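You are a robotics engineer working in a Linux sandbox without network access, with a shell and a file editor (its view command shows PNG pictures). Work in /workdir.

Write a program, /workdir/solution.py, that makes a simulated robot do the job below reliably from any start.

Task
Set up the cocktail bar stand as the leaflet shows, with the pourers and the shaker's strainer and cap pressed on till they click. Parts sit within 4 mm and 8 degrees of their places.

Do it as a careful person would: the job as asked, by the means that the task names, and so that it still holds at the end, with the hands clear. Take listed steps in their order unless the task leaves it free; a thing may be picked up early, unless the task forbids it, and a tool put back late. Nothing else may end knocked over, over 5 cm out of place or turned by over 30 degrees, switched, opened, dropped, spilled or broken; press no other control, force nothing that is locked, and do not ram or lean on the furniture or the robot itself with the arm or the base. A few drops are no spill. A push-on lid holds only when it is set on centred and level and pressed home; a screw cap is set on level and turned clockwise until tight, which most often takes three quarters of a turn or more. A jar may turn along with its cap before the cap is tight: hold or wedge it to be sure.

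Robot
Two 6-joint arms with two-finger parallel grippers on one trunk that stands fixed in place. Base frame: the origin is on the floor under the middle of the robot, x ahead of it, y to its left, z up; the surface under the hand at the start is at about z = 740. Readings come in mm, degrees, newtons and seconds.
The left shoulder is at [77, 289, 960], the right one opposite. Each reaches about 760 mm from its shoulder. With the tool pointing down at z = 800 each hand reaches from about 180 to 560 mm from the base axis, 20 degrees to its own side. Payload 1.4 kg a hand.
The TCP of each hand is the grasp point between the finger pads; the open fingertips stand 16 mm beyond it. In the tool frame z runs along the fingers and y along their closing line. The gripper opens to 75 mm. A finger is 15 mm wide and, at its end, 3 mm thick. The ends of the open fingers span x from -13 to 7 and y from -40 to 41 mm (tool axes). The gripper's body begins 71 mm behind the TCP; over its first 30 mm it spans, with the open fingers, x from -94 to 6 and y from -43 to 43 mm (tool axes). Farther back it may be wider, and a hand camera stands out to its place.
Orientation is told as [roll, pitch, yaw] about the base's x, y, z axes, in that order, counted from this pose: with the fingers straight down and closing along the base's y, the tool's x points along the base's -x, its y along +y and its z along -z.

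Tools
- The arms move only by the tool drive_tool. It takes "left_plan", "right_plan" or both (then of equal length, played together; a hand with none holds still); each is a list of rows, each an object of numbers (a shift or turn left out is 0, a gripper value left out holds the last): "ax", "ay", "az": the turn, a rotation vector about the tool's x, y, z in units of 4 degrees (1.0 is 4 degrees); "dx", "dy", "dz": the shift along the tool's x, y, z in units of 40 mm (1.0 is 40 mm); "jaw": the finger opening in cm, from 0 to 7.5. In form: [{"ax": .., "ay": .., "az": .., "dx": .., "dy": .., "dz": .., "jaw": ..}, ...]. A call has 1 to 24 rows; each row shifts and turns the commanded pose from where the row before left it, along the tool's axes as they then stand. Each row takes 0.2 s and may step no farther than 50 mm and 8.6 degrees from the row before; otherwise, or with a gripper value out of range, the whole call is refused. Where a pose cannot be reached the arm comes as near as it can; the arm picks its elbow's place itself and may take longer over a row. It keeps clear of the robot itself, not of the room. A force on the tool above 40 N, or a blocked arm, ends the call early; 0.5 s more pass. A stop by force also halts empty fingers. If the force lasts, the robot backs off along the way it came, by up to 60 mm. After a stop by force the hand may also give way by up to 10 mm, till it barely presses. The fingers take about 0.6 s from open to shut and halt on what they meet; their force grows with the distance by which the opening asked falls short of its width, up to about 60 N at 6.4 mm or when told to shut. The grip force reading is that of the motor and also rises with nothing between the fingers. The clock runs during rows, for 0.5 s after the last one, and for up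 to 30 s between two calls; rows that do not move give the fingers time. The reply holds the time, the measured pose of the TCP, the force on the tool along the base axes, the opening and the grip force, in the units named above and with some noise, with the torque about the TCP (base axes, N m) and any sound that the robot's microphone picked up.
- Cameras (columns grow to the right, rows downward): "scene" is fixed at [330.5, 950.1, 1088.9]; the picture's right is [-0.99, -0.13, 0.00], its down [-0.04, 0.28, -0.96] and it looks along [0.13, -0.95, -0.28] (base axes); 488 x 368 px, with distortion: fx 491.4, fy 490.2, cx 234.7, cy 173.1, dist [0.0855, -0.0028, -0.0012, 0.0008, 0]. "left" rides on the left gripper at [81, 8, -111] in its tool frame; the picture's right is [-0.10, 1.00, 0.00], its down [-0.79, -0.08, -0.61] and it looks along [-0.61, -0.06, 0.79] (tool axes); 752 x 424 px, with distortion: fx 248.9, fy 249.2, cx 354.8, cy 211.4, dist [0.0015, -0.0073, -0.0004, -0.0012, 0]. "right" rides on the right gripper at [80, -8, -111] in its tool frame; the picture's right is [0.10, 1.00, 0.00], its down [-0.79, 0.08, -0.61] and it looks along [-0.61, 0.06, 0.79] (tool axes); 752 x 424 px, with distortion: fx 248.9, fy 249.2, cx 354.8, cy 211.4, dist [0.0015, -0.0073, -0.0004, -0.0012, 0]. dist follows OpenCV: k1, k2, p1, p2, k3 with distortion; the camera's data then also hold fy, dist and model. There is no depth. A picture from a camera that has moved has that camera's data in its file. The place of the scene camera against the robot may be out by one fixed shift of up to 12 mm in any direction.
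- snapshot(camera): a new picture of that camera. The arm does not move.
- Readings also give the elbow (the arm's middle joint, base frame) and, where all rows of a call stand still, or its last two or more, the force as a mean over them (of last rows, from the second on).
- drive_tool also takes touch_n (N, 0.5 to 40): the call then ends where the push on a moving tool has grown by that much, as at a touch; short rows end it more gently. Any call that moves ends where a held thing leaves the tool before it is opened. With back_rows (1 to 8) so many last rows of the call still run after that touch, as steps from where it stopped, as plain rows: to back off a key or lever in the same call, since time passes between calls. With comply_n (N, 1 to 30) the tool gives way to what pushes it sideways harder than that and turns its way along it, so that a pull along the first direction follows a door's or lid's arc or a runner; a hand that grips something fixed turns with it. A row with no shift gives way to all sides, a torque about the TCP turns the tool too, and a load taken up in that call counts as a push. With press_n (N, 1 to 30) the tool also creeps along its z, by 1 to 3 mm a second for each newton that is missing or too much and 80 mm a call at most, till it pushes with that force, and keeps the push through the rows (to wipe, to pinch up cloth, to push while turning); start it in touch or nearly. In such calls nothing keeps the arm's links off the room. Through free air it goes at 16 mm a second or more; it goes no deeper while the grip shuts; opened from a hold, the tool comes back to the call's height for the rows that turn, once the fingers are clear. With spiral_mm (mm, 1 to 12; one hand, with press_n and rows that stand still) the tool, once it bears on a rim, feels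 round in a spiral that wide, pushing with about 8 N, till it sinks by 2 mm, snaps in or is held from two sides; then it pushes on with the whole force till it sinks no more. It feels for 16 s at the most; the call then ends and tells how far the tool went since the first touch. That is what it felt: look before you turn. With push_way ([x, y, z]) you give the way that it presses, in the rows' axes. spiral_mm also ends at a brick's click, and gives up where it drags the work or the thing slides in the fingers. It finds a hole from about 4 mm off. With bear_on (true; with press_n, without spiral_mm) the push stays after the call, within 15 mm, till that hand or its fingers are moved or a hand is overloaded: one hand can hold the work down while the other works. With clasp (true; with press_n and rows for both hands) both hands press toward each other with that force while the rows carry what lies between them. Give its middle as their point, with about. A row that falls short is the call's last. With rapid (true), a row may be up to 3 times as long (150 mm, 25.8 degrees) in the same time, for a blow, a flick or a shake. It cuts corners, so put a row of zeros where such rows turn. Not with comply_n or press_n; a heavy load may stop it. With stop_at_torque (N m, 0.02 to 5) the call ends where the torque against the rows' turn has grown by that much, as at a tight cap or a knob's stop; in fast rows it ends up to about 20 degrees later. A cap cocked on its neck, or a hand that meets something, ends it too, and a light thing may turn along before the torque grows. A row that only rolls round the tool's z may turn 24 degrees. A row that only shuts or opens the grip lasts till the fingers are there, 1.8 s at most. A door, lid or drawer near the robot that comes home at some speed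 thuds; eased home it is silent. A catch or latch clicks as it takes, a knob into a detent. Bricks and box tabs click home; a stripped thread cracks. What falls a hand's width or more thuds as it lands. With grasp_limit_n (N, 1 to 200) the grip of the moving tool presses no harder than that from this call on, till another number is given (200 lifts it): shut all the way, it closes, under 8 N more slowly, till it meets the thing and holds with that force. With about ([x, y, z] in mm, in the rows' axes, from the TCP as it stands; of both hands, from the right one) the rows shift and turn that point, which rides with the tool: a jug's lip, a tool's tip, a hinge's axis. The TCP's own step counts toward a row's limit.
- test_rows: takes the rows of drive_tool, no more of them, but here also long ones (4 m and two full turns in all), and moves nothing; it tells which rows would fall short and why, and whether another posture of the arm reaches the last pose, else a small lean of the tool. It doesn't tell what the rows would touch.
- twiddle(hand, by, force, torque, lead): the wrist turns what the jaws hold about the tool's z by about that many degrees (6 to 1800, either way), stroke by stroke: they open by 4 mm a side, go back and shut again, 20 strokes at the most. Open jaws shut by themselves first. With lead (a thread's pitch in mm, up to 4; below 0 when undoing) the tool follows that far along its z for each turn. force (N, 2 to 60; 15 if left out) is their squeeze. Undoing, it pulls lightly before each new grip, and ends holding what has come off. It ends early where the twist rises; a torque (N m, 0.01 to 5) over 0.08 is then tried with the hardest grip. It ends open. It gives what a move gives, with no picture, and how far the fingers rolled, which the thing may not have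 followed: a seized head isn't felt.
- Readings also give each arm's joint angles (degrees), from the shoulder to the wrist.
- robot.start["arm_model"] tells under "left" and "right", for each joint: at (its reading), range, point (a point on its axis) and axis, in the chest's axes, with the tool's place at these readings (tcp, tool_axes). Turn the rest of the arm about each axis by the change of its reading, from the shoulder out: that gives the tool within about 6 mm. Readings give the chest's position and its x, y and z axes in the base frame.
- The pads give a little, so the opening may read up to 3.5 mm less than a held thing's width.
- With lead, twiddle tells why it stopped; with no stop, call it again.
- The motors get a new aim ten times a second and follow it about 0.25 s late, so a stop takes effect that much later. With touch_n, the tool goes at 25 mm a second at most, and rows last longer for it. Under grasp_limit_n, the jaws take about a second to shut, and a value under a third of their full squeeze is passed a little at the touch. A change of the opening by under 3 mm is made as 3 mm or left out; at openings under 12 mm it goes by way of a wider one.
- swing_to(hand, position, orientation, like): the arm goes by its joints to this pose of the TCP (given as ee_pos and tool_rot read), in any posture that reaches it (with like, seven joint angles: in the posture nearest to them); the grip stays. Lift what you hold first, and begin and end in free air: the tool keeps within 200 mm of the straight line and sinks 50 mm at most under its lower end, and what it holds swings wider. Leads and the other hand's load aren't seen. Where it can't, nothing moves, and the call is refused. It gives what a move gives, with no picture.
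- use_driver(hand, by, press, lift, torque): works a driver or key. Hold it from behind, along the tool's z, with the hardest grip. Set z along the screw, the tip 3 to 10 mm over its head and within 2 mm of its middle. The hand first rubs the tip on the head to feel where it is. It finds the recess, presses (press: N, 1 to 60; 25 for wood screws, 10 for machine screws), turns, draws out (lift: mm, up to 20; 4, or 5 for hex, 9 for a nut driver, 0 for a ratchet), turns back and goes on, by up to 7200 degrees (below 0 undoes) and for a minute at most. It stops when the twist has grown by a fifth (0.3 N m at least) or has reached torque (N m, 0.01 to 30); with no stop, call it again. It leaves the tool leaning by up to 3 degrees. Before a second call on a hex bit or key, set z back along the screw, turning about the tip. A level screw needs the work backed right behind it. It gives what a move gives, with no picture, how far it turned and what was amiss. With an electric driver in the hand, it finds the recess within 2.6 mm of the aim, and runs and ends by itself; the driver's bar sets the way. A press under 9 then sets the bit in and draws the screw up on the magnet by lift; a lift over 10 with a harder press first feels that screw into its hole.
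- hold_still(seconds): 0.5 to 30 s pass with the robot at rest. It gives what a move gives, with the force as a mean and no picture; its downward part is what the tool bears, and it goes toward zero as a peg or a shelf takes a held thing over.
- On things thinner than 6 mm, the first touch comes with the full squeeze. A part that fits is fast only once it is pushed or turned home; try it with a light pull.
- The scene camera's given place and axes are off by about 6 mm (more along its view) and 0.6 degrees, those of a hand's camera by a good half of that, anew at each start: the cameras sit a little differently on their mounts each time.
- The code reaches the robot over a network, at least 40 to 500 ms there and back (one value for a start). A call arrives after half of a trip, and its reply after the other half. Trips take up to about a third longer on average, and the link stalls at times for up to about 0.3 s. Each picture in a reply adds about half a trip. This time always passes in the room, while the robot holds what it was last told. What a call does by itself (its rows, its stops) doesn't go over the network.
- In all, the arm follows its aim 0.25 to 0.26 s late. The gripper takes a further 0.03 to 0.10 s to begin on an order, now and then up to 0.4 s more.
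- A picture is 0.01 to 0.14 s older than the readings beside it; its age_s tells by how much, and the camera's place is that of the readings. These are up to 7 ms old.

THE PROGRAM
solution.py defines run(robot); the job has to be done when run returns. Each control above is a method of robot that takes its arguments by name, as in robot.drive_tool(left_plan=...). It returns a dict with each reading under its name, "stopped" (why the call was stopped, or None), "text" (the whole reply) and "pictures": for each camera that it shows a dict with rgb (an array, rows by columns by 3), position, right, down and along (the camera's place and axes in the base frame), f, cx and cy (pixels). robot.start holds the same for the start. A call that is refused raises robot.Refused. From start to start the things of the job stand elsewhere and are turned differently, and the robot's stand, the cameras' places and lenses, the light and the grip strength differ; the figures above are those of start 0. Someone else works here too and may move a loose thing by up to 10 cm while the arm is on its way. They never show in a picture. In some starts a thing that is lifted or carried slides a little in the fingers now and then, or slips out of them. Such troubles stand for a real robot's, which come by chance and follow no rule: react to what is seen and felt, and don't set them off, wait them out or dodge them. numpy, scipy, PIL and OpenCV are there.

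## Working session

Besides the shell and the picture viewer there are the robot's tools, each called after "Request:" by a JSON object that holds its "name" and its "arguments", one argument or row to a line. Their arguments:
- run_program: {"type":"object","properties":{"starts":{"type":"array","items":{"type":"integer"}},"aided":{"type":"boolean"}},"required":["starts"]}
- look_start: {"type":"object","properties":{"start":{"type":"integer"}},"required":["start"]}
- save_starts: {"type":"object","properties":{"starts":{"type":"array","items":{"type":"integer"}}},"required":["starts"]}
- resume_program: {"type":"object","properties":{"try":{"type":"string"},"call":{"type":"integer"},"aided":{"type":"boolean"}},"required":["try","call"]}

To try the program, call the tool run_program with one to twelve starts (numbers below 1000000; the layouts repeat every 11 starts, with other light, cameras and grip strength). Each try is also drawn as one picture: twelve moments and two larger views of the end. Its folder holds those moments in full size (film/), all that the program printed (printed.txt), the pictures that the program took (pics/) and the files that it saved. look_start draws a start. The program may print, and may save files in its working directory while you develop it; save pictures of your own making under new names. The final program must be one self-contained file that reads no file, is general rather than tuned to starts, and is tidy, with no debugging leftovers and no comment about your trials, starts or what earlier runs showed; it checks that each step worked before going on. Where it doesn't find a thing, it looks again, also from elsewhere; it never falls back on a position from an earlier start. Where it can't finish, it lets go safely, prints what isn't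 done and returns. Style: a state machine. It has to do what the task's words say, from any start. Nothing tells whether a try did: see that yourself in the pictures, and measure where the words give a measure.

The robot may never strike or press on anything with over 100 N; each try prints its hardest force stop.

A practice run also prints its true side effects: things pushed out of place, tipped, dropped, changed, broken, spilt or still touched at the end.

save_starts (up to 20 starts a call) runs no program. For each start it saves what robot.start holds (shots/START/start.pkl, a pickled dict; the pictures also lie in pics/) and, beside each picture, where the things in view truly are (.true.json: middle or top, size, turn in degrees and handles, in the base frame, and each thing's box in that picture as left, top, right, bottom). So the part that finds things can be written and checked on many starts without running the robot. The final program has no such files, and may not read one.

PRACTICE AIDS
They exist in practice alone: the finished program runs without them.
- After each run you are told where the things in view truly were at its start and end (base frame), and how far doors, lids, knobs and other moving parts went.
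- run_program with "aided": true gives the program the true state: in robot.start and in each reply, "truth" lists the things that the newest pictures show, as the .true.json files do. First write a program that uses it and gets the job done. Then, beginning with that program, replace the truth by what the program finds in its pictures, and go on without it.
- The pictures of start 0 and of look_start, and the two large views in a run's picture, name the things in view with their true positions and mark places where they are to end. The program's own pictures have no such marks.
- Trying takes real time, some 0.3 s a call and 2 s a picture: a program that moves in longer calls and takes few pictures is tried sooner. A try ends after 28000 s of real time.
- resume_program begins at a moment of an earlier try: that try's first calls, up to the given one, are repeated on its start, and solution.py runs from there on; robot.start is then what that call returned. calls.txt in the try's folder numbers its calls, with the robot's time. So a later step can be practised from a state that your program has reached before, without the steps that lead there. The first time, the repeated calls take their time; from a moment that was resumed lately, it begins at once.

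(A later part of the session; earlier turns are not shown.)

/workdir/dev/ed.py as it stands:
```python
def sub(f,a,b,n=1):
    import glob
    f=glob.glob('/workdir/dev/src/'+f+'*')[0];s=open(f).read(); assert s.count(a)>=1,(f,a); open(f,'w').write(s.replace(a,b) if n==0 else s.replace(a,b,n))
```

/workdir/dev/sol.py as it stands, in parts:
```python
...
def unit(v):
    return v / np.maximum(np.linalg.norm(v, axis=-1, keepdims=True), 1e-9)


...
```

```bash
cd /workdir; sed -n 186,222p runs/046_start141/printed.txt | cut -c1-220; echo; sed -n 253,290p runs/046_start142/printed.txt | cut -c1-220
```

```text
TROUBLE stirrer: forced drop
[265 440s] recover
[265 440s] after_slip
[268 445s] choose
[268 445s] search
  candidate stirrer [395.2 -96.5 745.4] [-0.3 -1.   0. ] 2.42 T[3, -3, 1] z[731.0, 761.0] tilt88 yaw-21.0
CRASH Traceback (most recent call last):
  File "/workdir/dev/x7.py", line 13, in run
    try: state=state()
               ~~~~~^^
  File "/workdir/dev/sol.py", line 2160, in search
    self.world.search(*self.world.lost.pop())
    ~~~~~~~~~~~~~~~~~^^^^^^^^^^^^^^^^^^^^^^^^
  File "/workdir/dev/sol.py", line 1768, in search
    self.find(postures, views, area, np.inf)
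    ~~~~~~~~~^^^^^^^^^^^^^^^^^^^^^^^^^^^^^^^
  File "/workdir/dev/sol.py", line 1806, in find
    bodies += other_ways(body) if body.lies and not kind.lies else []
              ~~~~~~~~~~^^^^^^
  File "/workdir/dev/sol.py", line 995, in other_ways
    flips = [0 * UP, UP] + [unit(np.cross(UP, along))] * (body.shape.length > 8 * body.shape.radius)
                           ~~~~~~~~~~~~~~~~~~~~~~~~~~~~^~~~~~~~~~~~~~~~~~~~~~~~~~~~~~~~~~~~~~~~~~~~~
TypeError: can't multiply sequence by non-int of type 'numpy.bool'

stirrer: can't multiply sequence by non-int of type 'numpy.bool'
[286 481s] recover
[286 481s] choose
[286 481s] plan
TROUBLE stirrer: the part was not found
[286 481s] recover
[286 481s] choose
[286 481s] search
  candidate stirrer [395.7 -95.3 745.4] [-0.3 -1.   0. ] 2.56 T[2, -5, 1] z[731.0, 761.0] tilt88 yaw-21.0
CRASH Traceback (most recent call last):
  File "/workdir/dev/x7.py", line 13, in run
    try: state=state()
               ~~~~~^^

TROUBLE muddler: stopped in row 6 (left hand): the held thing left the tool; the commanded pose is now the measured one
[351 651s] recover
[351 651s] after_slip
[354 655s] choose
[354 655s] search
  candidate muddler [ 392.6 -131.4  751.6] [-0.7  0.7 -0. ] 2.24 T[7, -6, 0] z[739.0, 764.0] tilt90 yaw-165.0
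CRASH Traceback (most recent call last):
  File "/workdir/dev/x7.py", line 13, in run
    try: state=state()
               ~~~~~^^
  File "/workdir/dev/sol.py", line 2160, in search
    self.world.search(*self.world.lost.pop())
    ~~~~~~~~~~~~~~~~~^^^^^^^^^^^^^^^^^^^^^^^^
  File "/workdir/dev/sol.py", line 1768, in search
    self.find(postures, views, area, np.inf)
    ~~~~~~~~~^^^^^^^^^^^^^^^^^^^^^^^^^^^^^^^
  File "/workdir/dev/sol.py", line 1806, in find
    bodies += other_ways(body) if body.lies and not kind.lies else []
              ~~~~~~~~~~^^^^^^
  File "/workdir/dev/sol.py", line 995, in other_ways
    flips = [0 * UP, UP] + [unit(np.cross(UP, along))] * (body.shape.length > 8 * body.shape.radius)
                           ~~~~~~~~~~~~~~~~~~~~~~~~~~~~^~~~~~~~~~~~~~~~~~~~~~~~~~~~~~~~~~~~~~~~~~~~~
TypeError: can't multiply sequence by non-int of type 'numpy.bool'

muddler: can't multiply sequence by non-int of type 'numpy.bool'
[373 699s] recover
[373 699s] choose
[373 699s] plan
TROUBLE muddler: the part was not found
[373 699s] recover
[373 699s] choose
[373 699s] search
  candidate muddler [ 392.5 -130.3  751.6] [-0.7  0.7 -0. ] 2.16 T[7, -7, 0] z[739.0, 764.0] tilt90 yaw-165.0
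CRASH Traceback (most recent call last):
  File "/workdir/dev/x7.py", line 13, in run
    try: state=state()
               ~~~~~^^
  File "/workdir/dev/sol.py", line 2160, in search
```

```bash
cd /workdir/dev; cat src/l_machine.py
```

```text
# ---------------------------------------------------------------- the state machine

class Job:
    """Each state is a method that does one thing, checks it, and names the next state."""

    PATIENCE = 9
    LABEL_TOLERANCE = np.radians(4)
    AIMS_OFF = (0, 0, 1, -1, 0, 2, -2, 1, -1, 0, 3, -3)

    def __init__(self, robot):
        self.world = World(robot)
        self.setbacks, self.twists = dict.fromkeys([None, *STEPS], 0), dict.fromkeys(STEPS, 0)
        self.step = self.part = self.route = self.arm = self.grip = self.axes = self.spot = self.place = self.vouched = None
        self.after_grasp, self.in_hand, self.attempts, self.clicks = None, False, 0, {}
        self.to_fetch, self.cleared, self.doubted, self.askew, self.reviews = [], [], [], [], 0
        self.early = self.misjudged = self.disturbed = False

    # ------------------------------------------------------------ deciding what to do

    def survey(self):
        self.world.survey(min(20 * self.setbacks[None], 40))
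        self.to_fetch = [part for part in self.world.parts if walled_in(self.world, part)]
        return self.choose

    def is_done(self, step):
        part = self.world.seated(step.name)
        return part is not None and part.done

    def can_try(self, step):
        return self.setbacks[step.name] < self.PATIENCE and (step.base is None or self.is_done(STEPS[step.base]))

    def choose(self):
        self.early = bool(self.to_fetch)
        for parts, state in ((self.to_fetch, self.plan_fetch), (self.doubted, self.make_sure), (self.askew, self.plan_straighten)):
            if parts:
                self.part = parts.pop()
                self.step = next(step for step in STEPS.values() if step.kind is self.part.kind and self.part.seat in (None, step.name))
                return state
        self.part, self.step = None, next((step for step in STEPS.values() if not self.is_done(step) and self.can_try(step)), None)
        if self.step is None:
            return self.review if self.disturbed and self.reviews < 4 else self.finish
        if self.world.lost:
            return self.search
        self.part = self.world.seated(self.step.name)
        return self.plan if self.part is None else self.plan_press if self.step.base else self.check_label

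    def search(self):
        self.world.search(*self.world.lost.pop())
        return self.choose

    def plan(self):
        world, step = self.world, self.step
        parts = [part for part in world.parts if part.kind is step.kind and not part.seat]
        if not parts:
            world.lost.append((step.kind, None))
            self.setbacks[step.name] += 2
            raise Trouble('the part was not found')
        if step.kind.shape is BOTTLE:
            parts[0].body = sight_label(world, parts[0])
        plans = []
        for staged in (False, True):
            for part in parts:
                if not staged or min(plan[0] for plan in plans) > 16:
                    route = routes(world, step, part, staged)
                    plans.append((*route.first_pick(present_spot(part), self.noise()), route, part))
        cost, self.arm, self.grip, spin, self.route, self.part = min(plans, key=lambda plan: plan[0])
        say(step.name, 'cost', round(cost, 1), self.arm.side, 'axis', self.grip.held.axis, 'at', self.part.body.middle)  #dbg
        if cost > 45:
            self.to_fetch = [part for part in in_the_way(world, self.part) if part.kind not in self.cleared][:1]
            self.cleared += [part.kind for part in self.to_fetch]
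        return self.choose if self.to_fetch else self.start_grasp(cost, spin, self.lift)

    def any_route(self):
        route = routes(self.world, self.step, self.part, True)
        return route.stop_short() if self.early else route

    def plan_fetch(self):
        """Put a part down in the open before its turn: one that would be walled in later, or one that is in the way."""
        self.route = self.any_route()
        cost, self.arm, self.grip, spin = self.route.first_pick(present_spot(self.part), 0)
        say('fetch', self.part.kind.name, 'cost', round(cost, 1), self.arm.side, 'axis', self.grip.held.axis, 'at', self.part.body.middle)  #dbg
        return self.start_grasp(cost, spin, self.lift)

    def noise(self):
        """After a setback, chance has a say in the plan, so that a way that failed is not simply repeated."""
        return 1.5 * self.setbacks[self.step.name]

    def plan_in_seat(self, goal, after_grasp):
        """Choose a grip on a seated part that also suits it as the body `goal`."""
        self.route = Route(self.world.arms, SEATED_GRIPS[goal.shape], [Spot(goal)], self.world.obstacles(self.part))
        cost, self.arm, self.grip, spin = self.route.first_pick(Spot(self.part.body), self.noise())
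        say('  regrip cost', round(cost, 1), self.arm.side, 'axis', self.grip.held.axis)  #dbg
        return self.start_grasp(cost, spin, after_grasp)

    def plan_press(self):
        self.part.done = self.world.clicks() > self.clicks[self.step.name]
        return self.choose if self.part.done else self.plan_in_seat(self.part.body, self.press)

    def plan_straighten(self):
        self.place = Body(self.part.kind.shape, seat_of(self.world, self.step).body.foot, UP, self.part.body.front)
        return self.plan_in_seat(self.place, self.twist)

    def start_grasp(self, cost, spin, after_grasp):
        if not np.isfinite(cost):
            raise Trouble('no arm can take the part')
        self.axes, self.after_grasp, self.spot = self.grip.poses(self.part.body, spin)[1], after_grasp, None
        return self.approach

    # ------------------------------------------------------------ picking up

    def approach(self):
        world, part = self.world, self.part
        tcp, axes = nearest_pose(self.grip, part.body, self.axes)
        world.travel(self.arm, tcp + hover_height(part.body, self.grip, axes) * UP, axes, jaw=self.grip.opening)
        view = self.arm.look()
        body = spot_check(world, part, view, 9 + self.setbacks[self.step.name])
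        if body is None and part is not self.vouched and in_sight(view, part.body.edges(view.eye)[0], world.solids(part)).mean() > .3:
            raise Trouble('the part is not where it was')
        part.body, self.vouched = body or part.body, None
        return self.grasp

    def grasp(self):
        arm, grip, body = self.arm, self.grip, self.part.body
        tcp, axes = nearest_pose(grip, body, self.axes)
        self.disturbed = True
        arm.slide(tcp + (hover_height(body, grip, axes) - 12) * UP, axes, 4)
        if arm.pose[0][2] > tcp[2] + 30:
            arm.feel_down(tcp + 18 * UP, axes)
        arm.line_up(tcp, axes, PADS, 3, (1.2, 1.2, 2.5, .025, .025, .04), 5, 6)
        arm.sink(PADS, (tcp + axes @ PADS)[2] - 2.5 * grip.rough)
        say('  at grip', *perr(arm, tcp, axes, PADS))  #dbg
        if (arm.place_of(PADS) - tcp - axes @ PADS)[2] > 5:
            raise Blocked('the hand did not get down to the part')
        arm.set_jaw(0)
        say('  closed', arm.opening, round(grip.width, 1))  #dbg
        if body.lies and body.shape in (TIN, JIGGER) and arm.opening > 25 and abs(arm.opening + 1 - grip.width) > 3:
            self.part.body = body.moved(turn(np.pi * UP), 0, body.middle)
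            raise Trouble('the part lies the other way round')
        if not max(grip.width - 6, grip.width / 2 - 1.5) < arm.opening < grip.width + 4:
            raise Trouble('the fingers did not close on the part')
        held = grip.held if grip.rough else body.seen_from(*arm.pose)
        off_centre = held.middle[1] if abs(held.axis[1]) > .9 else held.at((PADS - held.foot) @ held.axis)[1]
        self.grip, self.in_hand = grip.holding(held.moved(shift=[0, -off_centre, 0])), True
        return self.after_grasp

    def look_in_hand(self, hanging):
        view = self.arm.look()
        if self.step.entry is not PIN:
            held = refit_held(self.world, self.part, self.grip.held, view, hanging * (1.15 if self.misjudged else 1.5))
            say('   held', held.foot - self.grip.held.foot, ang(held.axes @ self.grip.held.axes.T), truth(self.part.kind, held.carried(*self.arm.pose)))  #dbg
            keep(view, ('held_' if hanging else 'try_') + self.part.kind.name, held=held, was=self.grip.held, mount=self.arm.calibration.mount[self.arm.side])  #dbg
            self.grip = self.grip.holding(held)
        return view

    def lift(self):
        """Raise the part straight up. Out of a hole it goes by short, checked steps, since it would jam if it tilted."""
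        arm, foot, rise = self.arm, self.grip.held.foot, present_spot(self.part).rise + 5
        tcp, axes = arm.pose

        def risen():
            return (arm.place_of(foot) - tcp - axes @ foot)[2]

        for _ in range(20):
            if risen() > rise - 15 or rise < 20:
                break
            arm.settle(tcp + (risen() + 8) * UP, axes, foot, (2., 2., 3., .015, .015, .08), 1, give=.06)
            say('    rise', *perr(arm, tcp, axes, foot))  #dbg
        else:
            self.in_hand = False
            raise Trouble('the part sticks in its hole')
        arm.lift(rise - risen(), 5)
        with contextlib.suppress(OutOfReach):
            arm.settle(tcp + rise * UP, axes, foot, (15, 15, 8, .2, .2, .2), 3, give=.06)
        say('  risen', *perr(arm, tcp, axes, foot))  #dbg
        self.look_in_hand(True)
        return self.carry

    # ------------------------------------------------------------ putting in

    def go_over(self, cost, spot, spin):
        say('  put cost', round(cost, 1), spot.body.foot, spot.body.axis)  #dbg
        if not np.isfinite(cost):
            raise Trouble('there is no spot for the part in this grip')
        self.spot, self.attempts, self.misjudged, self.clicks[self.step.name] = spot, 0, False, self.world.clicks()
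        tcp, self.axes = self.grip.poses(spot.body, spin)
        self.world.travel(self.arm, tcp + spot.rise * UP, self.axes, self.part, self.grip.held)
        return self.set_down if not spot.depth else self.sight_tip if self.step.entry is PIN else self.insert

    def carry(self):
        return self.go_over(*self.route.next_put(self.arm, self.grip, self.noise()))

    def put_away(self):
        """Free the hand on the table. A part that can't stand is set on its foot only if it can't be laid down."""
        spots = table_spots(self.world, self.part, True, True)
        costs = np.array([stance_costs(self.arm, self.grip, spot, self.world.obstacles(self.part))
                          + 30 * (spot.body.lies == spot.body.shape.stands) for spot in spots])
        spot, spin = np.unravel_index(costs.argmin(), costs.shape)
        return self.go_over(costs[spot, spin], spots[spot], SPINS[spin])

    def level_part(self):
        """Turn the tool so that the part, as it now sits in it, is upright, if the arm reaches that."""
        tcp, axes = nearest_pose(self.grip, self.spot.body, self.axes)
        if joint_room(self.arm.joints_for(tcp + [0 * UP, self.spot.rise * UP], np.array([axes] * 2))).min() > 1:
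            self.axes = axes

    def along(self):
        """The level direction in which the camera looks, and so tells least."""
        return unit(np.cross(UP, self.axes[:, 1]))

    def sight_place(self, hanging):
        view = self.look_in_hand(hanging)
        off = self.AIMS_OFF[self.attempts] * self.step.entry.stride * self.along()
        self.place = find_place(self.world, self.part, self.spot, self.grip.held, view).moved(shift=off)
        self.level_part()

    def mouth(self):
        return self.place.at(self.spot.depth)

    def sunk(self):
        """How far the foot is below the socket's mouth."""
        return self.mouth()[2] - self.arm.place_of(self.grip.held.foot)[2]

    def lengthen(self, amount):
        """The part stands out of the fingers by that much more than was thought."""
        self.grip = self.grip.holding(self.grip.held.moved(shift=-amount * self.grip.held.axis))

    def entry_way(self):
        """The way to draw the foot, a new one for each try. A tall part is drawn across, since it would swing between the pads."""
        arm, held, along = self.arm, self.grip.held, self.along()
        tall = (PADS - held.foot) @ held.axis > 60
        first, second = (np.cross(UP, along), along) if tall else (along, np.cross(UP, along))

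        def ease(way):
            tcp, axes, _ = self.step.entry.path(held, self.axes, self.mouth(), way)
            joints = arm.joints_for(tcp, axes)
            gaps, _ = clearance(self.world.obstacles(self.part), arm.side, joints, tcp, axes, self.grip.balls)
            return min(joint_room(joints).min(), 8, gaps.min() + 2.5)

        ways = sorted(((ease(way) + 4 * liked, way) for liked, way in ((1, first), (1, -first), (0, second), (0, -second))
                       if ease(way) > .5), key=lambda choice: -choice[0])
        if not ways:
            raise OutOfReach('there is no room to work the part in')
        return ways[self.attempts % min(len(ways), 2 + self.attempts // 4)][1]

    def insert(self):
        arm, entry = self.arm, self.step.entry
        self.sight_place(True)
        held, way = self.grip.held, self.entry_way()
        tcp, axes, forces = entry.path(held, self.axes, self.mouth(), way)
        start = tcp[0] + held.shape.profile[0, 1] * np.sin(entry.tilt) * UP
        arm.slide(start + 10 * UP, axes[0], 4, pivot=held.foot)
        arm.line_up(start, axes[0], held.foot, 4, (1., 1., 2.5, .03, .03, .05), 6)
        arm.sink(held.foot, self.mouth()[2] - 4.5)
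        touch = self.sunk()
        say('  touch', 'way', round(way @ self.along()), (arm.place_of(held.foot) - self.mouth()) @ np.column_stack([way, np.cross(UP, way), UP]))  #dbg
        if touch < -4.5:
            return self.withdraw
        arm.trace(arm.joints_for(tcp - touch * UP, axes), free=False, load=arm.loading(forces, held.foot))
        self.sight_place(False)
        say('    foot', (arm.place_of(self.grip.held.foot) - self.mouth()) @ np.column_stack([way, np.cross(UP, way), UP]), arm.reply[arm.side + '_contact_force'])  #dbg
        return self.lower if self.sunk() > max(3, min(touch, 4) + 2.2) else self.withdraw

    def sight_tip(self):
        """A pin's tip shows best high over the stand's front edge, where the steel mirrors the light table."""
        world, arm, held, views = self.world, self.arm, self.grip.held, []
        for tcp in tip_stations(world, arm, self.part, held, self.axes):
            with contextlib.suppress(OutOfReach):
                world.travel(arm, tcp, self.axes, self.part, held)
                views.append(arm.look())
        if views:
            self.grip = self.grip.holding(refit_tip(arm, held, views))
            seen = self.grip.held  #dbg
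            say('  tip', len(views), seen.foot - held.foot, truth(self.part.kind, seen.carried(*arm.pose)), 'mine', seen.carried(*arm.pose).axis * 57.3)  #dbg
            for view in views: keep(view, 'tip_' + self.part.kind.name, held=seen, was=held, mount=arm.calibration.mount[arm.side])  #dbg
        self.level_part()
        world.travel(arm, self.spot.body.foot + self.spot.rise * UP - self.axes @ self.grip.held.foot, self.axes, self.part, self.grip.held)
        return self.peck

    def peck(self):
        """Aim the tip at the hole along the shoulder's arc, and dip it in."""
        arm, foot = self.arm, self.grip.held.foot
        for tries in (0, 10, 6, 6):
            self.sight_place(True)
            before = arm.read
            left = arm.line_up(self.mouth() - self.axes @ foot, self.axes, foot, 5, (.6, .6, 2.5, .05, .05, .2), tries)
            if tries and left < 1.3 and np.abs(arm.read - before).max() < .01:
                break
        arm.sink(foot, self.mouth()[2] - 8, 5)
        say('  peck', round(left, 1), (arm.place_of(foot) - self.mouth()) @ np.column_stack([self.along(), self.axes[:, 1], UP]))  #dbg
        return self.lower if self.sunk() > 6 else self.withdraw

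    def withdraw(self):
        """Back off for another try. Where the foot came to rest tells how far it stands out of the fingers."""
        self.attempts += 1
        sunk = self.sunk()
        self.misjudged = not -5 < sunk < self.spot.depth + 4
        self.lengthen(.8 * np.clip(-.5 - sunk, -3, 5))
        self.arm.relax()
        self.arm.lift(14 + max(sunk, 0), 4)
        if self.attempts >= (len(self.AIMS_OFF) if self.step.entry is PIN else 7):
            raise Trouble('the part does not go in')
        return self.sight_tip if self.step.entry is PIN else self.insert

    def lower(self):
        arm, held = self.arm, self.grip.held
        tcp = self.place.foot - self.axes @ held.foot
        arm.trace(arm.line(tcp - 3 * UP, self.axes, 2, held.foot), free=False, load=arm.loading(-self.step.entry.push * UP, held.foot))
        self.sight_place(False)
        say('    foot', arm.place_of(self.grip.held.foot) - self.mouth(), arm.reply[arm.side + '_contact_force'])  #dbg
        off = norm((arm.place_of(self.grip.held.foot) - self.mouth())[:2])
        if off > 9 or not self.step.entry.enough * self.spot.depth < self.sunk() < self.spot.depth + 7:
            return self.withdraw
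        self.take_spot()
        return self.release

    def take_spot(self):
        """The part that was held is now in the socket."""
        self.part.body = Body(self.part.kind.shape, self.spot.body.foot, UP, self.grip.held.carried(*self.arm.pose).front)
        if self.spot is self.route.spots[0]:
            self.part.seat = self.step.name
            self.part.done = self.step.base is None and self.part.kind.shape is not BOTTLE

    def press(self):
        """Push in ever harder pulses till the click. A soft arm that keeps up a hard push counts as blocked."""
        arm, part, step = self.arm, self.part, self.step
        load, part.body = arm.loading(-UP, self.grip.held.foot), seat_of(self.world, step).body
        if part.kind.shape is POURER:
            self.world.seated(step.base).done = False
        places = []
        for force in range(8, 33, 4):
            arm.drive([arm.read + arm.trail[:, 0] + push * load for push in (force, force, force, 8)])
            say('  press', force, arm.place_of(self.grip.held.foot) - part.body.foot, round(arm.reply[arm.side + '_contact_force'][2]))  #dbg
            if self.world.clicks() > self.clicks[step.name]:
                part.done = True
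                return self.release
            places.append(arm.place_of(self.grip.held.foot))
            if norm(places[-1] - places[0]) > 9:
                raise Trouble('the fingers slide on the part')
        raise Trouble('the part did not click')

    def set_down(self):
        arm = self.arm
        self.look_in_hand(True)
        self.level_part()
        tcp = self.spot.body.foot - self.axes @ self.grip.held.foot
        arm.slide(tcp + 5 * UP, self.axes, 3, free=False)
        arm.sink(PADS, (tcp + self.axes @ PADS)[2] - 4, 3)
        body = self.grip.held.carried(*arm.pose)
        self.part.body = Body(body.shape, self.spot.body.foot + (body.middle - self.spot.body.middle) * [1, 1, 0], self.spot.body.axis, body.front)
        say('  set down', body.foot - self.spot.body.foot, body.axis)  #dbg
        return self.release

    def release(self):
        arm = self.arm
        arm.relax()
        self.in_hand = False
        arm.set_jaw(self.grip.opening)
        arm.lift(hover_height(self.part.body, self.grip, arm.pose[1]), 6)
        return self.inspect

    # ------------------------------------------------------------ checking

    def inspect(self):
        body = spot_check(self.world, self.part, self.arm.look(), 7)
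        if body is None:
            return self.make_sure
        if not self.part.seat:
            self.part.body = body
        return self.choose

    def make_sure(self):
        """Look at a part in doubt from three sides. That either vouches for its place, corrects it, or gives it up for lost."""
        world, part = self.world, self.part
        views = world.look_closely(part.kind, part.body)
        if len(views) < 2:
            return self.choose
        if part.seat:
            world.follow_stand(views)
        score, body = confirm(views, part.kind, part.body, world.solids(part))
        say('  make sure', round(score, 2), body.middle - part.body.middle, truth(part.kind, body))  #dbg
        off = norm(body.middle - part.body.middle)
        if (not score or off > 16) if part.seat else (score < .3 or off > 24):
            world.lose(part)
            self.part = None
            raise Trouble('the part is lost')
        self.vouched = part if off < 7 else None
        if not part.seat or self.step.base and not part.done:
            part.body = body
        return self.choose

    def check_label(self):
        part = self.part
        seen = sight_label(self.world, part)
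        part.body = Body(BOTTLE, seat_of(self.world, self.step).body.foot, UP, seen.front)
        error = wrap(self.world.stand.yaw - np.arctan2(*-seen.front[1::-1]))
        say('  label error', np.degrees(error).round(1), truth(part.kind, seen), 'stand', np.degrees(self.world.calibration.state[2]).round(1))  #dbg
        part.done = abs(error) < self.LABEL_TOLERANCE
        if part.done:
            return self.choose
        self.twists[self.step.name] += 1
        if self.twists[self.step.name] > 15:
            raise Trouble('the label does not come to the front')
        self.place = part.body.moved(turn(np.clip(error, -.7, .7) * UP), 0, part.body.foot)
        return self.plan_in_seat(self.place, self.twist)

    def twist(self):
        """Turn a seated part to face as `place` does. It is raised a little, which also frees one that is wedged askew."""
        arm, foot = self.arm, self.grip.held.foot
        tcp, axes = self.grip.poses(Body(self.part.kind.shape, arm.place_of(foot), UP, self.place.front), np.eye(3))
        self.part.body = self.place
        arm.slide(tcp + 3 * UP, axes, 4, free=False, pivot=foot)
        arm.settle(tcp + 2 * UP, axes, PADS, (2, 2, 2.5, .04, .04, .015), 4)
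        return self.release

    def review(self):
        """Look the whole stand over for parts that are missing or askew. The first time, each label is checked again."""
        world, parts = self.world, [part for part in self.world.parts if part.seat]
        self.reviews, self.disturbed = self.reviews + 1, False
        views = parts and world.look_at(np.array([part.body.at(part.kind.heights[-1]) for part in parts]), 5, distances=(190, 270), height=110)
        if not views:
            return self.finish
        world.follow_stand(views)
        squared, offsets = [view for view in views if square_up(world, view)], {}
        for part in parts:
            step = STEPS[part.seat]
            part.body = Body(part.kind.shape, seat_of(world, step).body.foot, UP, part.body.front)
            score, body = confirm(squared, part.kind, part.body, world.solids(part))
            say('  review', part.seat, round(score, 2), body.middle - part.body.middle, truth(part.kind, part.body))  #dbg
            offsets[part.seat] = norm((body.middle - part.body.middle)[:2])
            if score < .6 and not step.base:
                self.doubted.append(part)
            part.done &= self.reviews > 1 or part.kind.shape is not BOTTLE
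        self.askew = [part for part in parts if STEPS[part.seat].entry is WELL and part not in self.doubted
                      and all(offsets.get(name, np.inf) > 4 for name in stack_on(part.seat))]
        return self.choose

    # ------------------------------------------------------------ mending and ending

    def note(self, trouble):
        name = self.step and self.step.name
        print(f'{name or "the stand"}: {trouble}')
        self.setbacks[name] += 1
        if self.setbacks[name] > self.PATIENCE + 6:
            return self.report
        if isinstance(trouble, Blocked):
            self.doubted += [part for part in self.world.could_be_at(self.world.active.pose[0]) if part not in (self.part, *self.doubted)]
        if self.step:
            return self.recover
        return self.choose if self.world.parts else self.survey

    def recover(self):
        arm, part = self.arm, self.part
        if part is None:
            return self.choose
        if self.in_hand:
            return self.release if part.seat else self.try_again if arm.opening > self.grip.width / 2 else self.after_slip
        if arm is self.world.active:
            self.back_off()
        return self.make_sure

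    def back_off(self):
        arm, body = self.arm, self.part.body
        arm.relax()
        arm.set_jaw(max(arm.opening, self.grip.opening))
        arm.lift(min(body.at(body.shape.length)[2] + 50 - arm.pose[0][2], 70), 6)

    def try_again(self):
        """The part is still in the hand: try anew, every other time by way of the table."""
        arm, setbacks = self.arm, self.setbacks[self.step.name]
        arm.relax()
        if setbacks > self.PATIENCE + 3:
            arm.sink(self.grip.held.foot, TABLE, 8)
            self.part.body = self.grip.held.carried(*arm.pose)
            return self.release
        arm.lift(min(TABLE + 150 - arm.place_of(self.grip.held.foot)[2], 35), 5)
        self.look_in_hand(True)
        self.route = self.any_route()
        return self.carry if self.can_try(self.step) and (setbacks % 2 or self.step.entry is PIN) else self.put_away

    def after_slip(self):
        """The part has left the hand. Right over a socket it may have fallen in."""
        part, spot = self.part, self.spot
        part.body, self.in_hand = self.grip.held.carried(*self.arm.pose), False
        fell_in = spot and spot.depth and spot.body.shape is part.kind.shape and norm((part.body.foot - spot.body.foot)[:2]) < 12
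        if fell_in:
            self.take_spot()
        else:
            self.world.lose(part)
        self.back_off()
        return self.make_sure if fell_in else self.choose

    def finish(self):
        self.world.park()
        return self.report

    def report(self):
        undone = [name for name, step in STEPS.items() if not self.is_done(step)]
        print('Not done: ' + ', '.join(undone) if undone else 'The stand is set up.')


def run(robot):
    job = Job(robot)
    state = job.survey
    while state:
        try:
            state = state()
        except (Trouble, robot.Refused, ValueError, IndexError, cv2.error) as trouble:
            state = job.note(trouble)
```

```bash
cd /workdir/dev; grep -n "flips = " -B6 -A8 src/e_find.py; grep -n "\] \* \|) \* (" src/*.py | grep -v "#dbg" | grep "\[" | cut -c1-190 | head -30
```

```text
243-    return seen, np.linalg.inv(np.linalg.inv(spread) + information), score * (score > .09)
244-
245-
246-def other_ways(body):
247-    """A fallen part may also lie farther along, or end for end; a slim one also with its other end propped up."""
248-    along = body.shape.length * unit(body.axis * [1, 1, 0])
249:    flips = [0 * UP, UP] + [unit(np.cross(UP, along))] * (body.shape.length > 8 * body.shape.radius)
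250-    return [body.moved(turn(np.pi * flip), share * along, body.middle) for flip in flips for share in np.arange(-2, 3) / 8]
251-
252-
253-def confirm(views, kind, body, solids):
254-    """Fit a part in each view, within what the ones before allow. Gives how well they show it (0 unless two do) and its body."""
255-    def fit(order, loose):
256-        now, spread, scores = body, resting_spread(body, loose), []
257-        for view in order:
src/a_kin.py:82:    y = np.cos(a[5]) * (np.cos(a[4]) * across - np.sin(a[4]) * way(pitch)) + np.sin(a[5]) * way(pitch - np.pi / 2)
src/a_kin.py:102:    level = np.cos(swing)[..., None] * across - np.sin(swing)[..., None] * (s * out + c * UP)
src/a_kin.py:110:    stretch = (UPPER_ARM + FOREARM) * (np.cos(.1) - np.cos((q[..., 2] - FOREARM_BEND) / 2)) / 3
src/b_shapes.py:45:            line = sign * self.half[k] * np.eye(3)[k] + np.arange(5 - self.half[1 - k], self.half[1 - k], 10)[:, None] * way
src/b_shapes.py:167:        return self.foot + np.asarray(height, float)[..., None] * self.axis
src/b_shapes.py:210:            out = cos[rim, None] * toward + sign * np.sqrt(1 - cos[rim, None] ** 2) * side
src/b_shapes.py:211:            points.append(self.at(height[rim]) + radius[rim, None] * out)
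src/b_shapes.py:212:            ways.append(unit(np.cross(rise[rim, None] * out - flare[rim, None] * self.axis, points[-1] - eye)))
src/b_shapes.py:230:        near = ~hidden & (nearest > -reach) & (norm(points + nearest[:, None] * way - middle) < reach)
src/b_shapes.py:234:            hidden[near] = solid.distance(points[near, None] + steps[..., None] * way[near, None]).min(1) < limit
src/b_shapes.py:272:        lifts = (radius + slopes[:, None] * (.45 * self.shape.length - height)).max(1)
src/c_view.py:13:    return values.reshape(padded.shape[0] * 256, -1)[:len(flat)].reshape(*pixels.shape[:-1], -1)
src/c_view.py:97:        rings = self.project(body.at(height)[:, None] + radius[:, None, None] * heading(np.arange(24) * np.pi / 12) @ body.axes.T)
src/c_view.py:112:        return along[..., ::-1] * [1, -1]
src/c_view.py:145:    lines = sample(view.contrast(), view.project(points)[:, None] + offsets[:, None] * normals[:, None])
src/c_view.py:164:    stages = [blurs[:3], blurs[3:]] if len(blurs) > 3 else [blurs] * bool(blurs)
src/c_view.py:165:    for k, stage in enumerate(stages + [None] * rounds):
src/d_calib.py:77:                                    still.eye, np.diag([.004] * 3 + [3.5] * 3) ** 2, (3, 2, 1.2))
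src/d_calib.py:87:        return np.c_[turn_of(axes @ seen_axes @ turn(-state[2] * UP)), place - [*state[:2], self.stand.origin[2]]]
src/d_calib.py:95:        play = slope[..., first:first + 6] * self.PLAY
src/d_calib.py:96:        return misfit, slope, play @ play.transpose(0, 2, 1) + np.diag([.001] * 3 + [.3] * 3) ** 2
src/e_find.py:58:    pine = cv2.blur(maps[level, 'pine'], (25, 25)) * (stand.distance(grid + level * UP) > 35)
src/e_find.py:76:    leaflet.origin = [x, y, TABLE] + leaflet.axes[:, 0] * leaflet.half[0]
src/e_find.py:112:                swings = turn(np.radians(np.arange(-16, 50, 2))[:, None] * unit(np.cross(UP, body.axis)))
src/e_find.py:113:                points = head + (heights - top)[:, None] * (swings @ body.axis)[:, None]
src/e_find.py:160:                weight = close[k] * seen.mean()
src/e_find.py:164:                totals[k] += weight * outline.clip(0) * (.3 + colour) / kind.sure
src/e_find.py:219:    points = centre + radius[..., None] * heading(angle)[..., :2] @ [side, unit(np.cross(view.eye - centre, side))]
src/e_find.py:249:    flips = [0 * UP, UP] + [unit(np.cross(UP, along))] * (body.shape.length > 8 * body.shape.radius)
src/e_find.py:260:                now, spread = seen, left + np.diag([.004] * 3 + [2., 2., 1.5]) ** 2
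```

```bash
cd /workdir; sed -n 330,470p runs/046_start141/printed.txt | cut -c1-170
```

```text
    stand [-1.2 -1.3 -1.6] 0.38
    rim [-1.1 -1.1 -0.1] 0.76
  peck 1.2 [-6.7  2.5  2.8]
[455 749s] withdraw
[457 752s] sight_tip
    lag [ 0.5 -0.2 -0.6]
    tip score 0.37
  tip 3 [-4.4  1.3  3.1] T[0, -2, 2] z[840.0, 931.0] tilt1 yaw-61.0 mine [-2.4 -3.2 57.2]
[466 764s] peck
    stand [ 0.1 -0.1  0. ] 0.42
    rim [-1.  -1.1 -0. ] 0.64
    stand [-0.5 -0.9 -0.9] 0.39
    rim [-1. -1. -0.] 0.73
    stand [ 0.1 -2.  -1. ] 0.4
    rim [-0.8 -1.  -0. ] 0.56
    stand [-0.7 -1.1 -0.7] 0.37
    rim [-1.  -1.1 -0. ] 0.6
  peck 2.7 [-0.2  0.8 -0.3]
[491 788s] withdraw
[493 790s] sight_tip
    lag [ 0.5 -0.9  0.9]
    tip score 0.3
  tip 3 [-21.2   0.4  10. ] T[-6, -9, 1] z[841.0, 933.0] tilt6 yaw-61.0 mine [-12.5 -10.6  54.9]
[502 802s] peck
    stand [-0.3 -0.3 -0.6] 0.34
    rim [ 1.3 -0.4  0. ] 0.16
    stand [-0.4 -1.5 -1.1] 0.32
    rim [-0.9 -0.9 -0. ] 0.46
    stand [ 1.  -0.4 -0.4] 0.31
    rim [-0.9 -0.9 -0. ] 0.45
  peck 0.9 [ 0.4 -0.4  2.7]
[515 814s] withdraw
[517 817s] sight_tip
    lag [0.  0.6 1. ]
    tip score 0.3
  tip 3 [ 3.4 -0.2 -1.1] T[-7, -8, 2] z[834.0, 926.0] tilt6 yaw-61.0 mine [-10.8  -9.1  55.5]
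[525 826s] peck
    stand [-0.3 -1.2 -1.7] 0.35
    rim [-0.9 -0.8 -0. ] 0.46
    stand [-0.3 -1.3 -0.5] 0.34
    rim [-1.  -0.9 -0. ] 0.43
    stand [ 0.7 -0.8  0. ] 0.35
    rim [-0.7 -0.6 -0. ] 0.25
    stand [-0.4 -1.  -1.1] 0.35
    rim [-1. -1. -0.] 0.54
  peck 2.6 [-2.1  0.5  1.3]
[549 848s] withdraw
[551 850s] sight_tip
    lag [ 0.2 -1.1 -0.6]
    tip score 0.27
  tip 3 [-17.   -0.2   4. ] T[-12, -13, 1] z[835.0, 927.0] tilt6 yaw-60.0 mine [-19.1 -16.   51.6]
[560 865s] peck
    stand [-0.4 -0.  -0.3] 0.33
    rim [-0.6 -0.3 -0. ] 0.23
    stand [-0.2 -0.4 -0.7] 0.32
    rim [-0.7 -0.4 -0. ] 0.21
    stand [ 0.6 -0.5 -0.3] 0.3
    rim [-0.8 -0.7 -0. ] 0.2
    stand [ 0.6 -0.5  0. ] 0.31
    rim [-1.  -0.7 -0. ] 0.38
  peck 3.2 [-2.3 -0.7  5.5]
[579 882s] withdraw
[581 884s] sight_tip
    lag [-0.5 -2.   0.1]
    tip score 0.37
  tip 3 [-11.9  -0.5   0.7] T[-18, -17, 1] z[829.0, 922.0] tilt6 yaw-61.0 mine [-24.8 -20.3  47.5]
    lag [-0.5 -0.4  0.2]
    lag [ 0.5 -0.1 -0.9]
    lag [-0.4 -0.1 -0.2]
[593 902s] peck
    stand [ 0.1 -0.7 -0.6] 0.29
    follow stand False 0.29 0.29 [ 0.1 -0.9  0. ] -0.2
    rim [-0.1 -0.1 -0. ] 0.15
    stand [-0.4 -0.2 -0.5] 0.29
    follow stand False 0.29 0.3 [-0.3 -0.3  0. ] -0.0
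    rim [-0.4 -0.7 -0. ] 0.21
  peck 0.9 [ 1.9  2.3 -8.5]
[599 911s] lower
    stand [ 0.  -0.2  0.3] 0.29
    follow stand False 0.3 0.31 [-0.  -0.4  0. ] -0.0
    rim [-0.2  0.4  0. ] 0.26
    foot [  0.4  -1.2 -26.5] [-0.6, -0.2, 4.5]
[601 914s] release
[604 918s] inspect
    sight [-4.7  3.1 -0.1] [ 0.8  0.7 -0. ] -0.0 T[-96, -18, -46] z[732.0, 758.0] tilt86 yaw6.0
[605 918s] make_sure
  make sure 0 [0. 0. 0.] T[-100, -15, -46] z[732.0, 758.0] tilt86 yaw6.0
TROUBLE pick 1: the part is lost
[612 928s] recover
[612 928s] choose
[612 928s] search
  candidate pick [355.3 124.5 744.6] [0.  1.  0.1] 2.66 T[3, -4, 0] z[732.0, 758.0] tilt86 yaw6.0
CRASH Traceback (most recent call last):
  File "/workdir/dev/x7.py", line 13, in run
    try: state=state()
               ~~~~~^^
  File "/workdir/dev/sol.py", line 2160, in search
    self.world.search(*self.world.lost.pop())
    ~~~~~~~~~~~~~~~~~^^^^^^^^^^^^^^^^^^^^^^^^
  File "/workdir/dev/sol.py", line 1768, in search
    self.find(postures, views, area, np.inf)
    ~~~~~~~~~^^^^^^^^^^^^^^^^^^^^^^^^^^^^^^^
  File "/workdir/dev/sol.py", line 1806, in find
    bodies += other_ways(body) if body.lies and not kind.lies else []
              ~~~~~~~~~~^^^^^^
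  File "/workdir/dev/sol.py", line 995, in other_ways
    flips = [0 * UP, UP] + [unit(np.cross(UP, along))] * (body.shape.length > 8 * body.shape.radius)
                           ~~~~~~~~~~~~~~~~~~~~~~~~~~~~^~~~~~~~~~~~~~~~~~~~~~~~~~~~~~~~~~~~~~~~~~~~~
TypeError: can't multiply sequence by non-int of type 'numpy.bool'

pick 1: can't multiply sequence by non-int of type 'numpy.bool'
[633 983s] recover
[633 983s] choose
[633 983s] plan
pick 1 cost 13.7 right axis [-0.6 -0.  -0.8] at [ 589.1 -328.5  789.2]
[633 983s] approach
    sight [-4.4 -0.1 -0.1] [0.6 0.4 0. ] 0.4 T[3, 0, 0] z[744.0, 835.0] tilt2 yaw-89.0
[637 992s] grasp
  at grip [-1.  -0.4 -4.2] [-0.1  0.4  0.1]
  closed 13.2 14.0
[642 999s] lift
    rise [-0.3 -0.  -1.6] [0.1 0.1 0. ]
    rise [ 0.  -0.7  6.4] [-0.  -0.2 -0. ]
    rise [-0.6 -0.1 10.9] [ 0.  -0.3 -0. ]
    rise [-1.1  0.1 14.6] [ 0.2 -0.3 -0.4]
    rise [-1.   0.1 24.1] [ 0.2 -0.5 -1.1]
  risen [-1.9  0.2 36.4] [ 0.1 -0.4 -1.4]
[649 1004s] carry
  put cost 12.6 [458.2 170.4 746. ] [0. 0. 1.]
[651 1012s] sight_tip
    lag [-1.1 -1.8  0. ]
    tip score 0.29
  tip 3 [-4.8 -0.8  3.7] T[4, 0, 2] z[833.0, 925.0] tilt2 yaw-88.0 mine [-3.6 -1.9 57.2]
[660 1027s] peck
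    stand [0.5 0.1 0.5] 0.45
    rim [-0.9 -1.2 -0. ] 0.67
    stand [-0.2 -1.2 -0.3] 0.42
    rim [-1.1 -1.3 -0.1] 0.64
    stand [-0.4 -0.9 -1. ] 0.47
    rim [-1.  -1.2 -0.1] 0.65
  peck 0.7 [-12.2   1.4   0.9]
```

```bash
cd /workdir/dev; ./py - <<'E'
from ed import sub
sub('e', "flips = [0 * UP, UP] + [unit(np.cross(UP, along))] * (body.shape.length > 8 * body.shape.radius)",
 "flips = [0 * UP, UP] + ([unit(np.cross(UP, along))] if body.shape.length > 8 * body.shape.radius else [])")
E
cd /workdir; grep -v "^    stand\|^    rim\|follow stand" runs/046_start141/printed.txt | awk '/pick 1 cost/{f=1} f' | cut -c1-150 | grep -v "^\[.*withdraw\|^\[.*sight_tip" | head -48; echo ....; grep -v "^    stand\|^    rim\|follow stand" runs/046_start141/printed.txt | sed -n '/\[660 /,$p' | grep "tip \|peck \|TROU\|cost" | cut -c1-130 | head -70
```

```text
pick 1 cost 13.5 right axis [-0.6 -0.  -0.8] at [ 585.1 -282.5  789.2]
[404 685s] approach
    sight [-2.5 -1.   0. ] [ 1.7  0.4 -0. ] 0.49 T[4, -2, 0] z[744.0, 835.0] tilt2 yaw-89.0
[407 691s] grasp
  at grip [-1.1 -0.6 -0.5] [-0.1  0.5 -0.3]
  closed 13.2 14.0
[412 697s] lift
    rise [ 0.   0.4 -1.5] [0.  0.1 0. ]
    rise [0.4 0.8 5.6] [-0.1 -0.3  0.3]
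    rise [-1.  -0.1 10.5] [-0.1 -0.2 -0.2]
    rise [-1.   0.3 17.5] [-0.  -0.5 -0.4]
    rise [-2.  -0.1 22.2] [-0.1 -0.5 -0.5]
    rise [-0.3 -0.6 26.6] [ 0.1 -0.5 -0.7]
  risen [ 1.   0.3 37.7] [ 0.1 -0.7 -0.8]
[420 703s] carry
  put cost 11.1 [458.3 136.2 746. ] [0. 0. 1.]
    lag [ 1.   0.2 -0.2]
    tip score 0.22
  tip 3 [-2.3 -0.2  1.8] T[3, 1, 0] z[836.0, 927.0] tilt3 yaw-61.0 mine [-2.1 -1.1 57.3]
[431 726s] peck
  peck 1.2 [-6.7  2.5  2.8]
    lag [ 0.5 -0.2 -0.6]
    tip score 0.37
  tip 3 [-4.4  1.3  3.1] T[0, -2, 2] z[840.0, 931.0] tilt1 yaw-61.0 mine [-2.4 -3.2 57.2]
[466 764s] peck
  peck 2.7 [-0.2  0.8 -0.3]
    lag [ 0.5 -0.9  0.9]
    tip score 0.3
  tip 3 [-21.2   0.4  10. ] T[-6, -9, 1] z[841.0, 933.0] tilt6 yaw-61.0 mine [-12.5 -10.6  54.9]
[502 802s] peck
  peck 0.9 [ 0.4 -0.4  2.7]
    lag [0.  0.6 1. ]
    tip score 0.3
  tip 3 [ 3.4 -0.2 -1.1] T[-7, -8, 2] z[834.0, 926.0] tilt6 yaw-61.0 mine [-10.8  -9.1  55.5]
[525 826s] peck
  peck 2.6 [-2.1  0.5  1.3]
    lag [ 0.2 -1.1 -0.6]
    tip score 0.27
  tip 3 [-17.   -0.2   4. ] T[-12, -13, 1] z[835.0, 927.0] tilt6 yaw-60.0 mine [-19.1 -16.   51.6]
[560 865s] peck
  peck 3.2 [-2.3 -0.7  5.5]
    lag [-0.5 -2.   0.1]
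    tip score 0.37
  tip 3 [-11.9  -0.5   0.7] T[-18, -17, 1] z[829.0, 922.0] tilt6 yaw-61.0 mine [-24.8 -20.3  47.5]
    lag [-0.5 -0.4  0.2]
    lag [ 0.5 -0.1 -0.9]
    lag [-0.4 -0.1 -0.2]
[593 902s] peck
....
  peck 0.7 [-12.2   1.4   0.9]
    tip score 0.39
  tip 3 [ 5.6  1.  -4.3] T[1, -1, 2] z[838.0, 931.0] tilt10 yaw-85.0 mine [ 4.8  3.1 57. ]
  peck 0.9 [-2.1  1.4 -0.3]
    tip score 0.39
  tip 3 [ 3.7  0.1 -3.3] T[2, 1, 1] z[832.0, 925.0] tilt5 yaw-83.0 mine [ 2.9  2.7 57.2]
  peck 0.9 [-3.5  0.8 -8.8]
pick 1 cost 1.4 left axis [-0.3 -0.  -0.9] at [455.6 168.  789.1]
  put cost 1.0 [457.9 238.7 746. ] [0. 0. 1.]
    tip score 0.39
  tip 3 [-0.5  2.2  0.1] T[2, -1, 3] z[853.0, 944.0] tilt2 yaw-64.0 mine [-1.1 -1.4 57.3]
  peck 0.3 [ 1.  -0.2 -2.6]
    tip score 0.41
  tip 3 [-17.2  -4.5   3.8] T[-3, 2, 0] z[850.0, 942.0] tilt1 yaw-64.0 mine [-9.2  9.3 55.8]
  peck 0.6 [-2.4  0.6 -3.2]
    tip score 0.36
  tip 3 [ 1.3  0.1 -0.1] T[-5, 2, 0] z[856.0, 949.0] tilt13 yaw-65.0 mine [ 1.3 -0.3 57.3]
  peck 0.5 [-0.9  0.9  0.2]
    tip score 0.3
  tip 3 [ 1.   0.5 -0.1] T[-5, 3, 0] z[855.0, 948.0] tilt13 yaw-65.0 mine [ 0.6 -0.8 57.3]
  peck 1.0 [2.2 0.3 0.4]
    tip score 0.3
  tip 3 [ 1.1  0.1 -0.2] T[-4, 2, -1] z[855.0, 948.0] tilt12 yaw-65.0 mine [ 0.8 -0.5 57.3]
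  peck 0.5 [-1.3  0.1  0.9]
    tip score 0.3
  tip 3 [-1.2  0.9  0.2] T[-5, 2, 0] z[855.0, 948.0] tilt11 yaw-65.0 mine [-1.2 -0.1 57.3]
  peck 0.5 [-0.7 -0.9 -0.1]
    tip score 0.31
  tip 3 [-0.2 -1.   0. ] T[-4, 3, 0] z[854.0, 947.0] tilt12 yaw-65.0 mine [ 0.8  0.4 57.3]
  peck 1.0 [-0.3  1.   0.6]
    tip score 0.29
  tip 3 [ 1.6  0.1 -0.2] T[-4, 2, -1] z[855.0, 948.0] tilt12 yaw-65.0 mine [ 1.3 -0.6 57.3]
  peck 0.9 [-2.3  1.   0.7]
    tip score 0.3
  tip 3 [ 0.1 -0.8 -0. ] T[-5, 3, 0] z[854.0, 947.0] tilt13 yaw-65.0 mine [ 0.7  0.5 57.3]
  peck 0.8 [-0.7  2.1 -0.3]
    tip score 0.33
  tip 3 [ 0.  -0.2 -0. ] T[-5, 3, -1] z[855.0, 948.0] tilt13 yaw-65.0 mine [ 0.1 -0.  57.3]
  peck 0.9 [-0.6  0.4 -0.1]
    tip score 0.31
  tip 3 [0. 0. 0.] T[-5, 3, -2] z[854.0, 947.0] tilt14 yaw-65.0 mine [ 0.4  0.3 57.3]
  peck 0.9 [0.1 1.6 0.2]
    tip score 0.31
  tip 3 [ 2.1  0.3 -0.4] T[-5, 3, -2] z[855.0, 948.0] tilt14 yaw-65.0 mine [ 1.5 -1.1 57.3]
  peck 1.2 [-0.6  0.5  1.5]
TROUBLE pick 1: the part does not go in
  put cost 0.8 [457.9 238.7 746. ] [0. 0. 1.]
    tip score 0.31
  tip 3 [-0.3  0.8  0.1] T[-6, 0, -1] z[852.0, 945.0] tilt13 yaw-44.0 mine [ 0.1 -0.7 57.3]
  peck 0.8 [-0.4 -0.7  1. ]
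    tip score 0.31
  tip 3 [ 1.6  1.1 -0.3] T[-5, 0, 0] z[855.0, 948.0] tilt13 yaw-44.0 mine [ 0.9 -1.  57.3]
  peck 0.6 [ 0.8 -0.7  1.2]
    tip score 0.32
  tip 3 [ 0.6  0.  -0.1] T[-6, 0, 0] z[854.0, 947.0] tilt12 yaw-45.0 mine [ 0.6 -0.1 57.3]
  peck 0.7 [-0.7 -1.2  0.7]
    tip score 0.35
  tip 3 [-0.   0.2  0. ] T[-5, -1, 0] z[854.0, 947.0] tilt12 yaw-44.0 mine [-0.1 -0.3 57.3]
  peck 0.6 [-0.2  0.1 -0.2]
    tip score 0.32
  tip 3 [ 0.  -0.2 -0. ] T[-6, 0, -1] z[853.0, 946.0] tilt12 yaw-45.0 mine [-0.2  0.3 57.3]
  peck 0.7 [-6.1  0.6  0.4]
    tip score 0.27
  tip 3 [ 3.  -0.8 -0.7] T[-6, 0, 0] z[854.0, 947.0] tilt14 yaw-45.0 mine [ 2.6  0.1 57.2]
  peck 0.5 [-2.7 -0.1  1.2]
    tip score 0.31
  tip 3 [ 0.6  0.6 -0.1] T[-5, -1, 0] z[853.0, 946.0] tilt12 yaw-44.0 mine [ 0.4 -0.7 57.3]
  peck 1.0 [ 0.5 -0.5  0. ]
    tip score 0.31
  tip 3 [ 0.  0. -0.] T[-6, 0, -1] z[852.0, 945.0] tilt12 yaw-44.0 mine [ 0.3  0.1 57.3]
```

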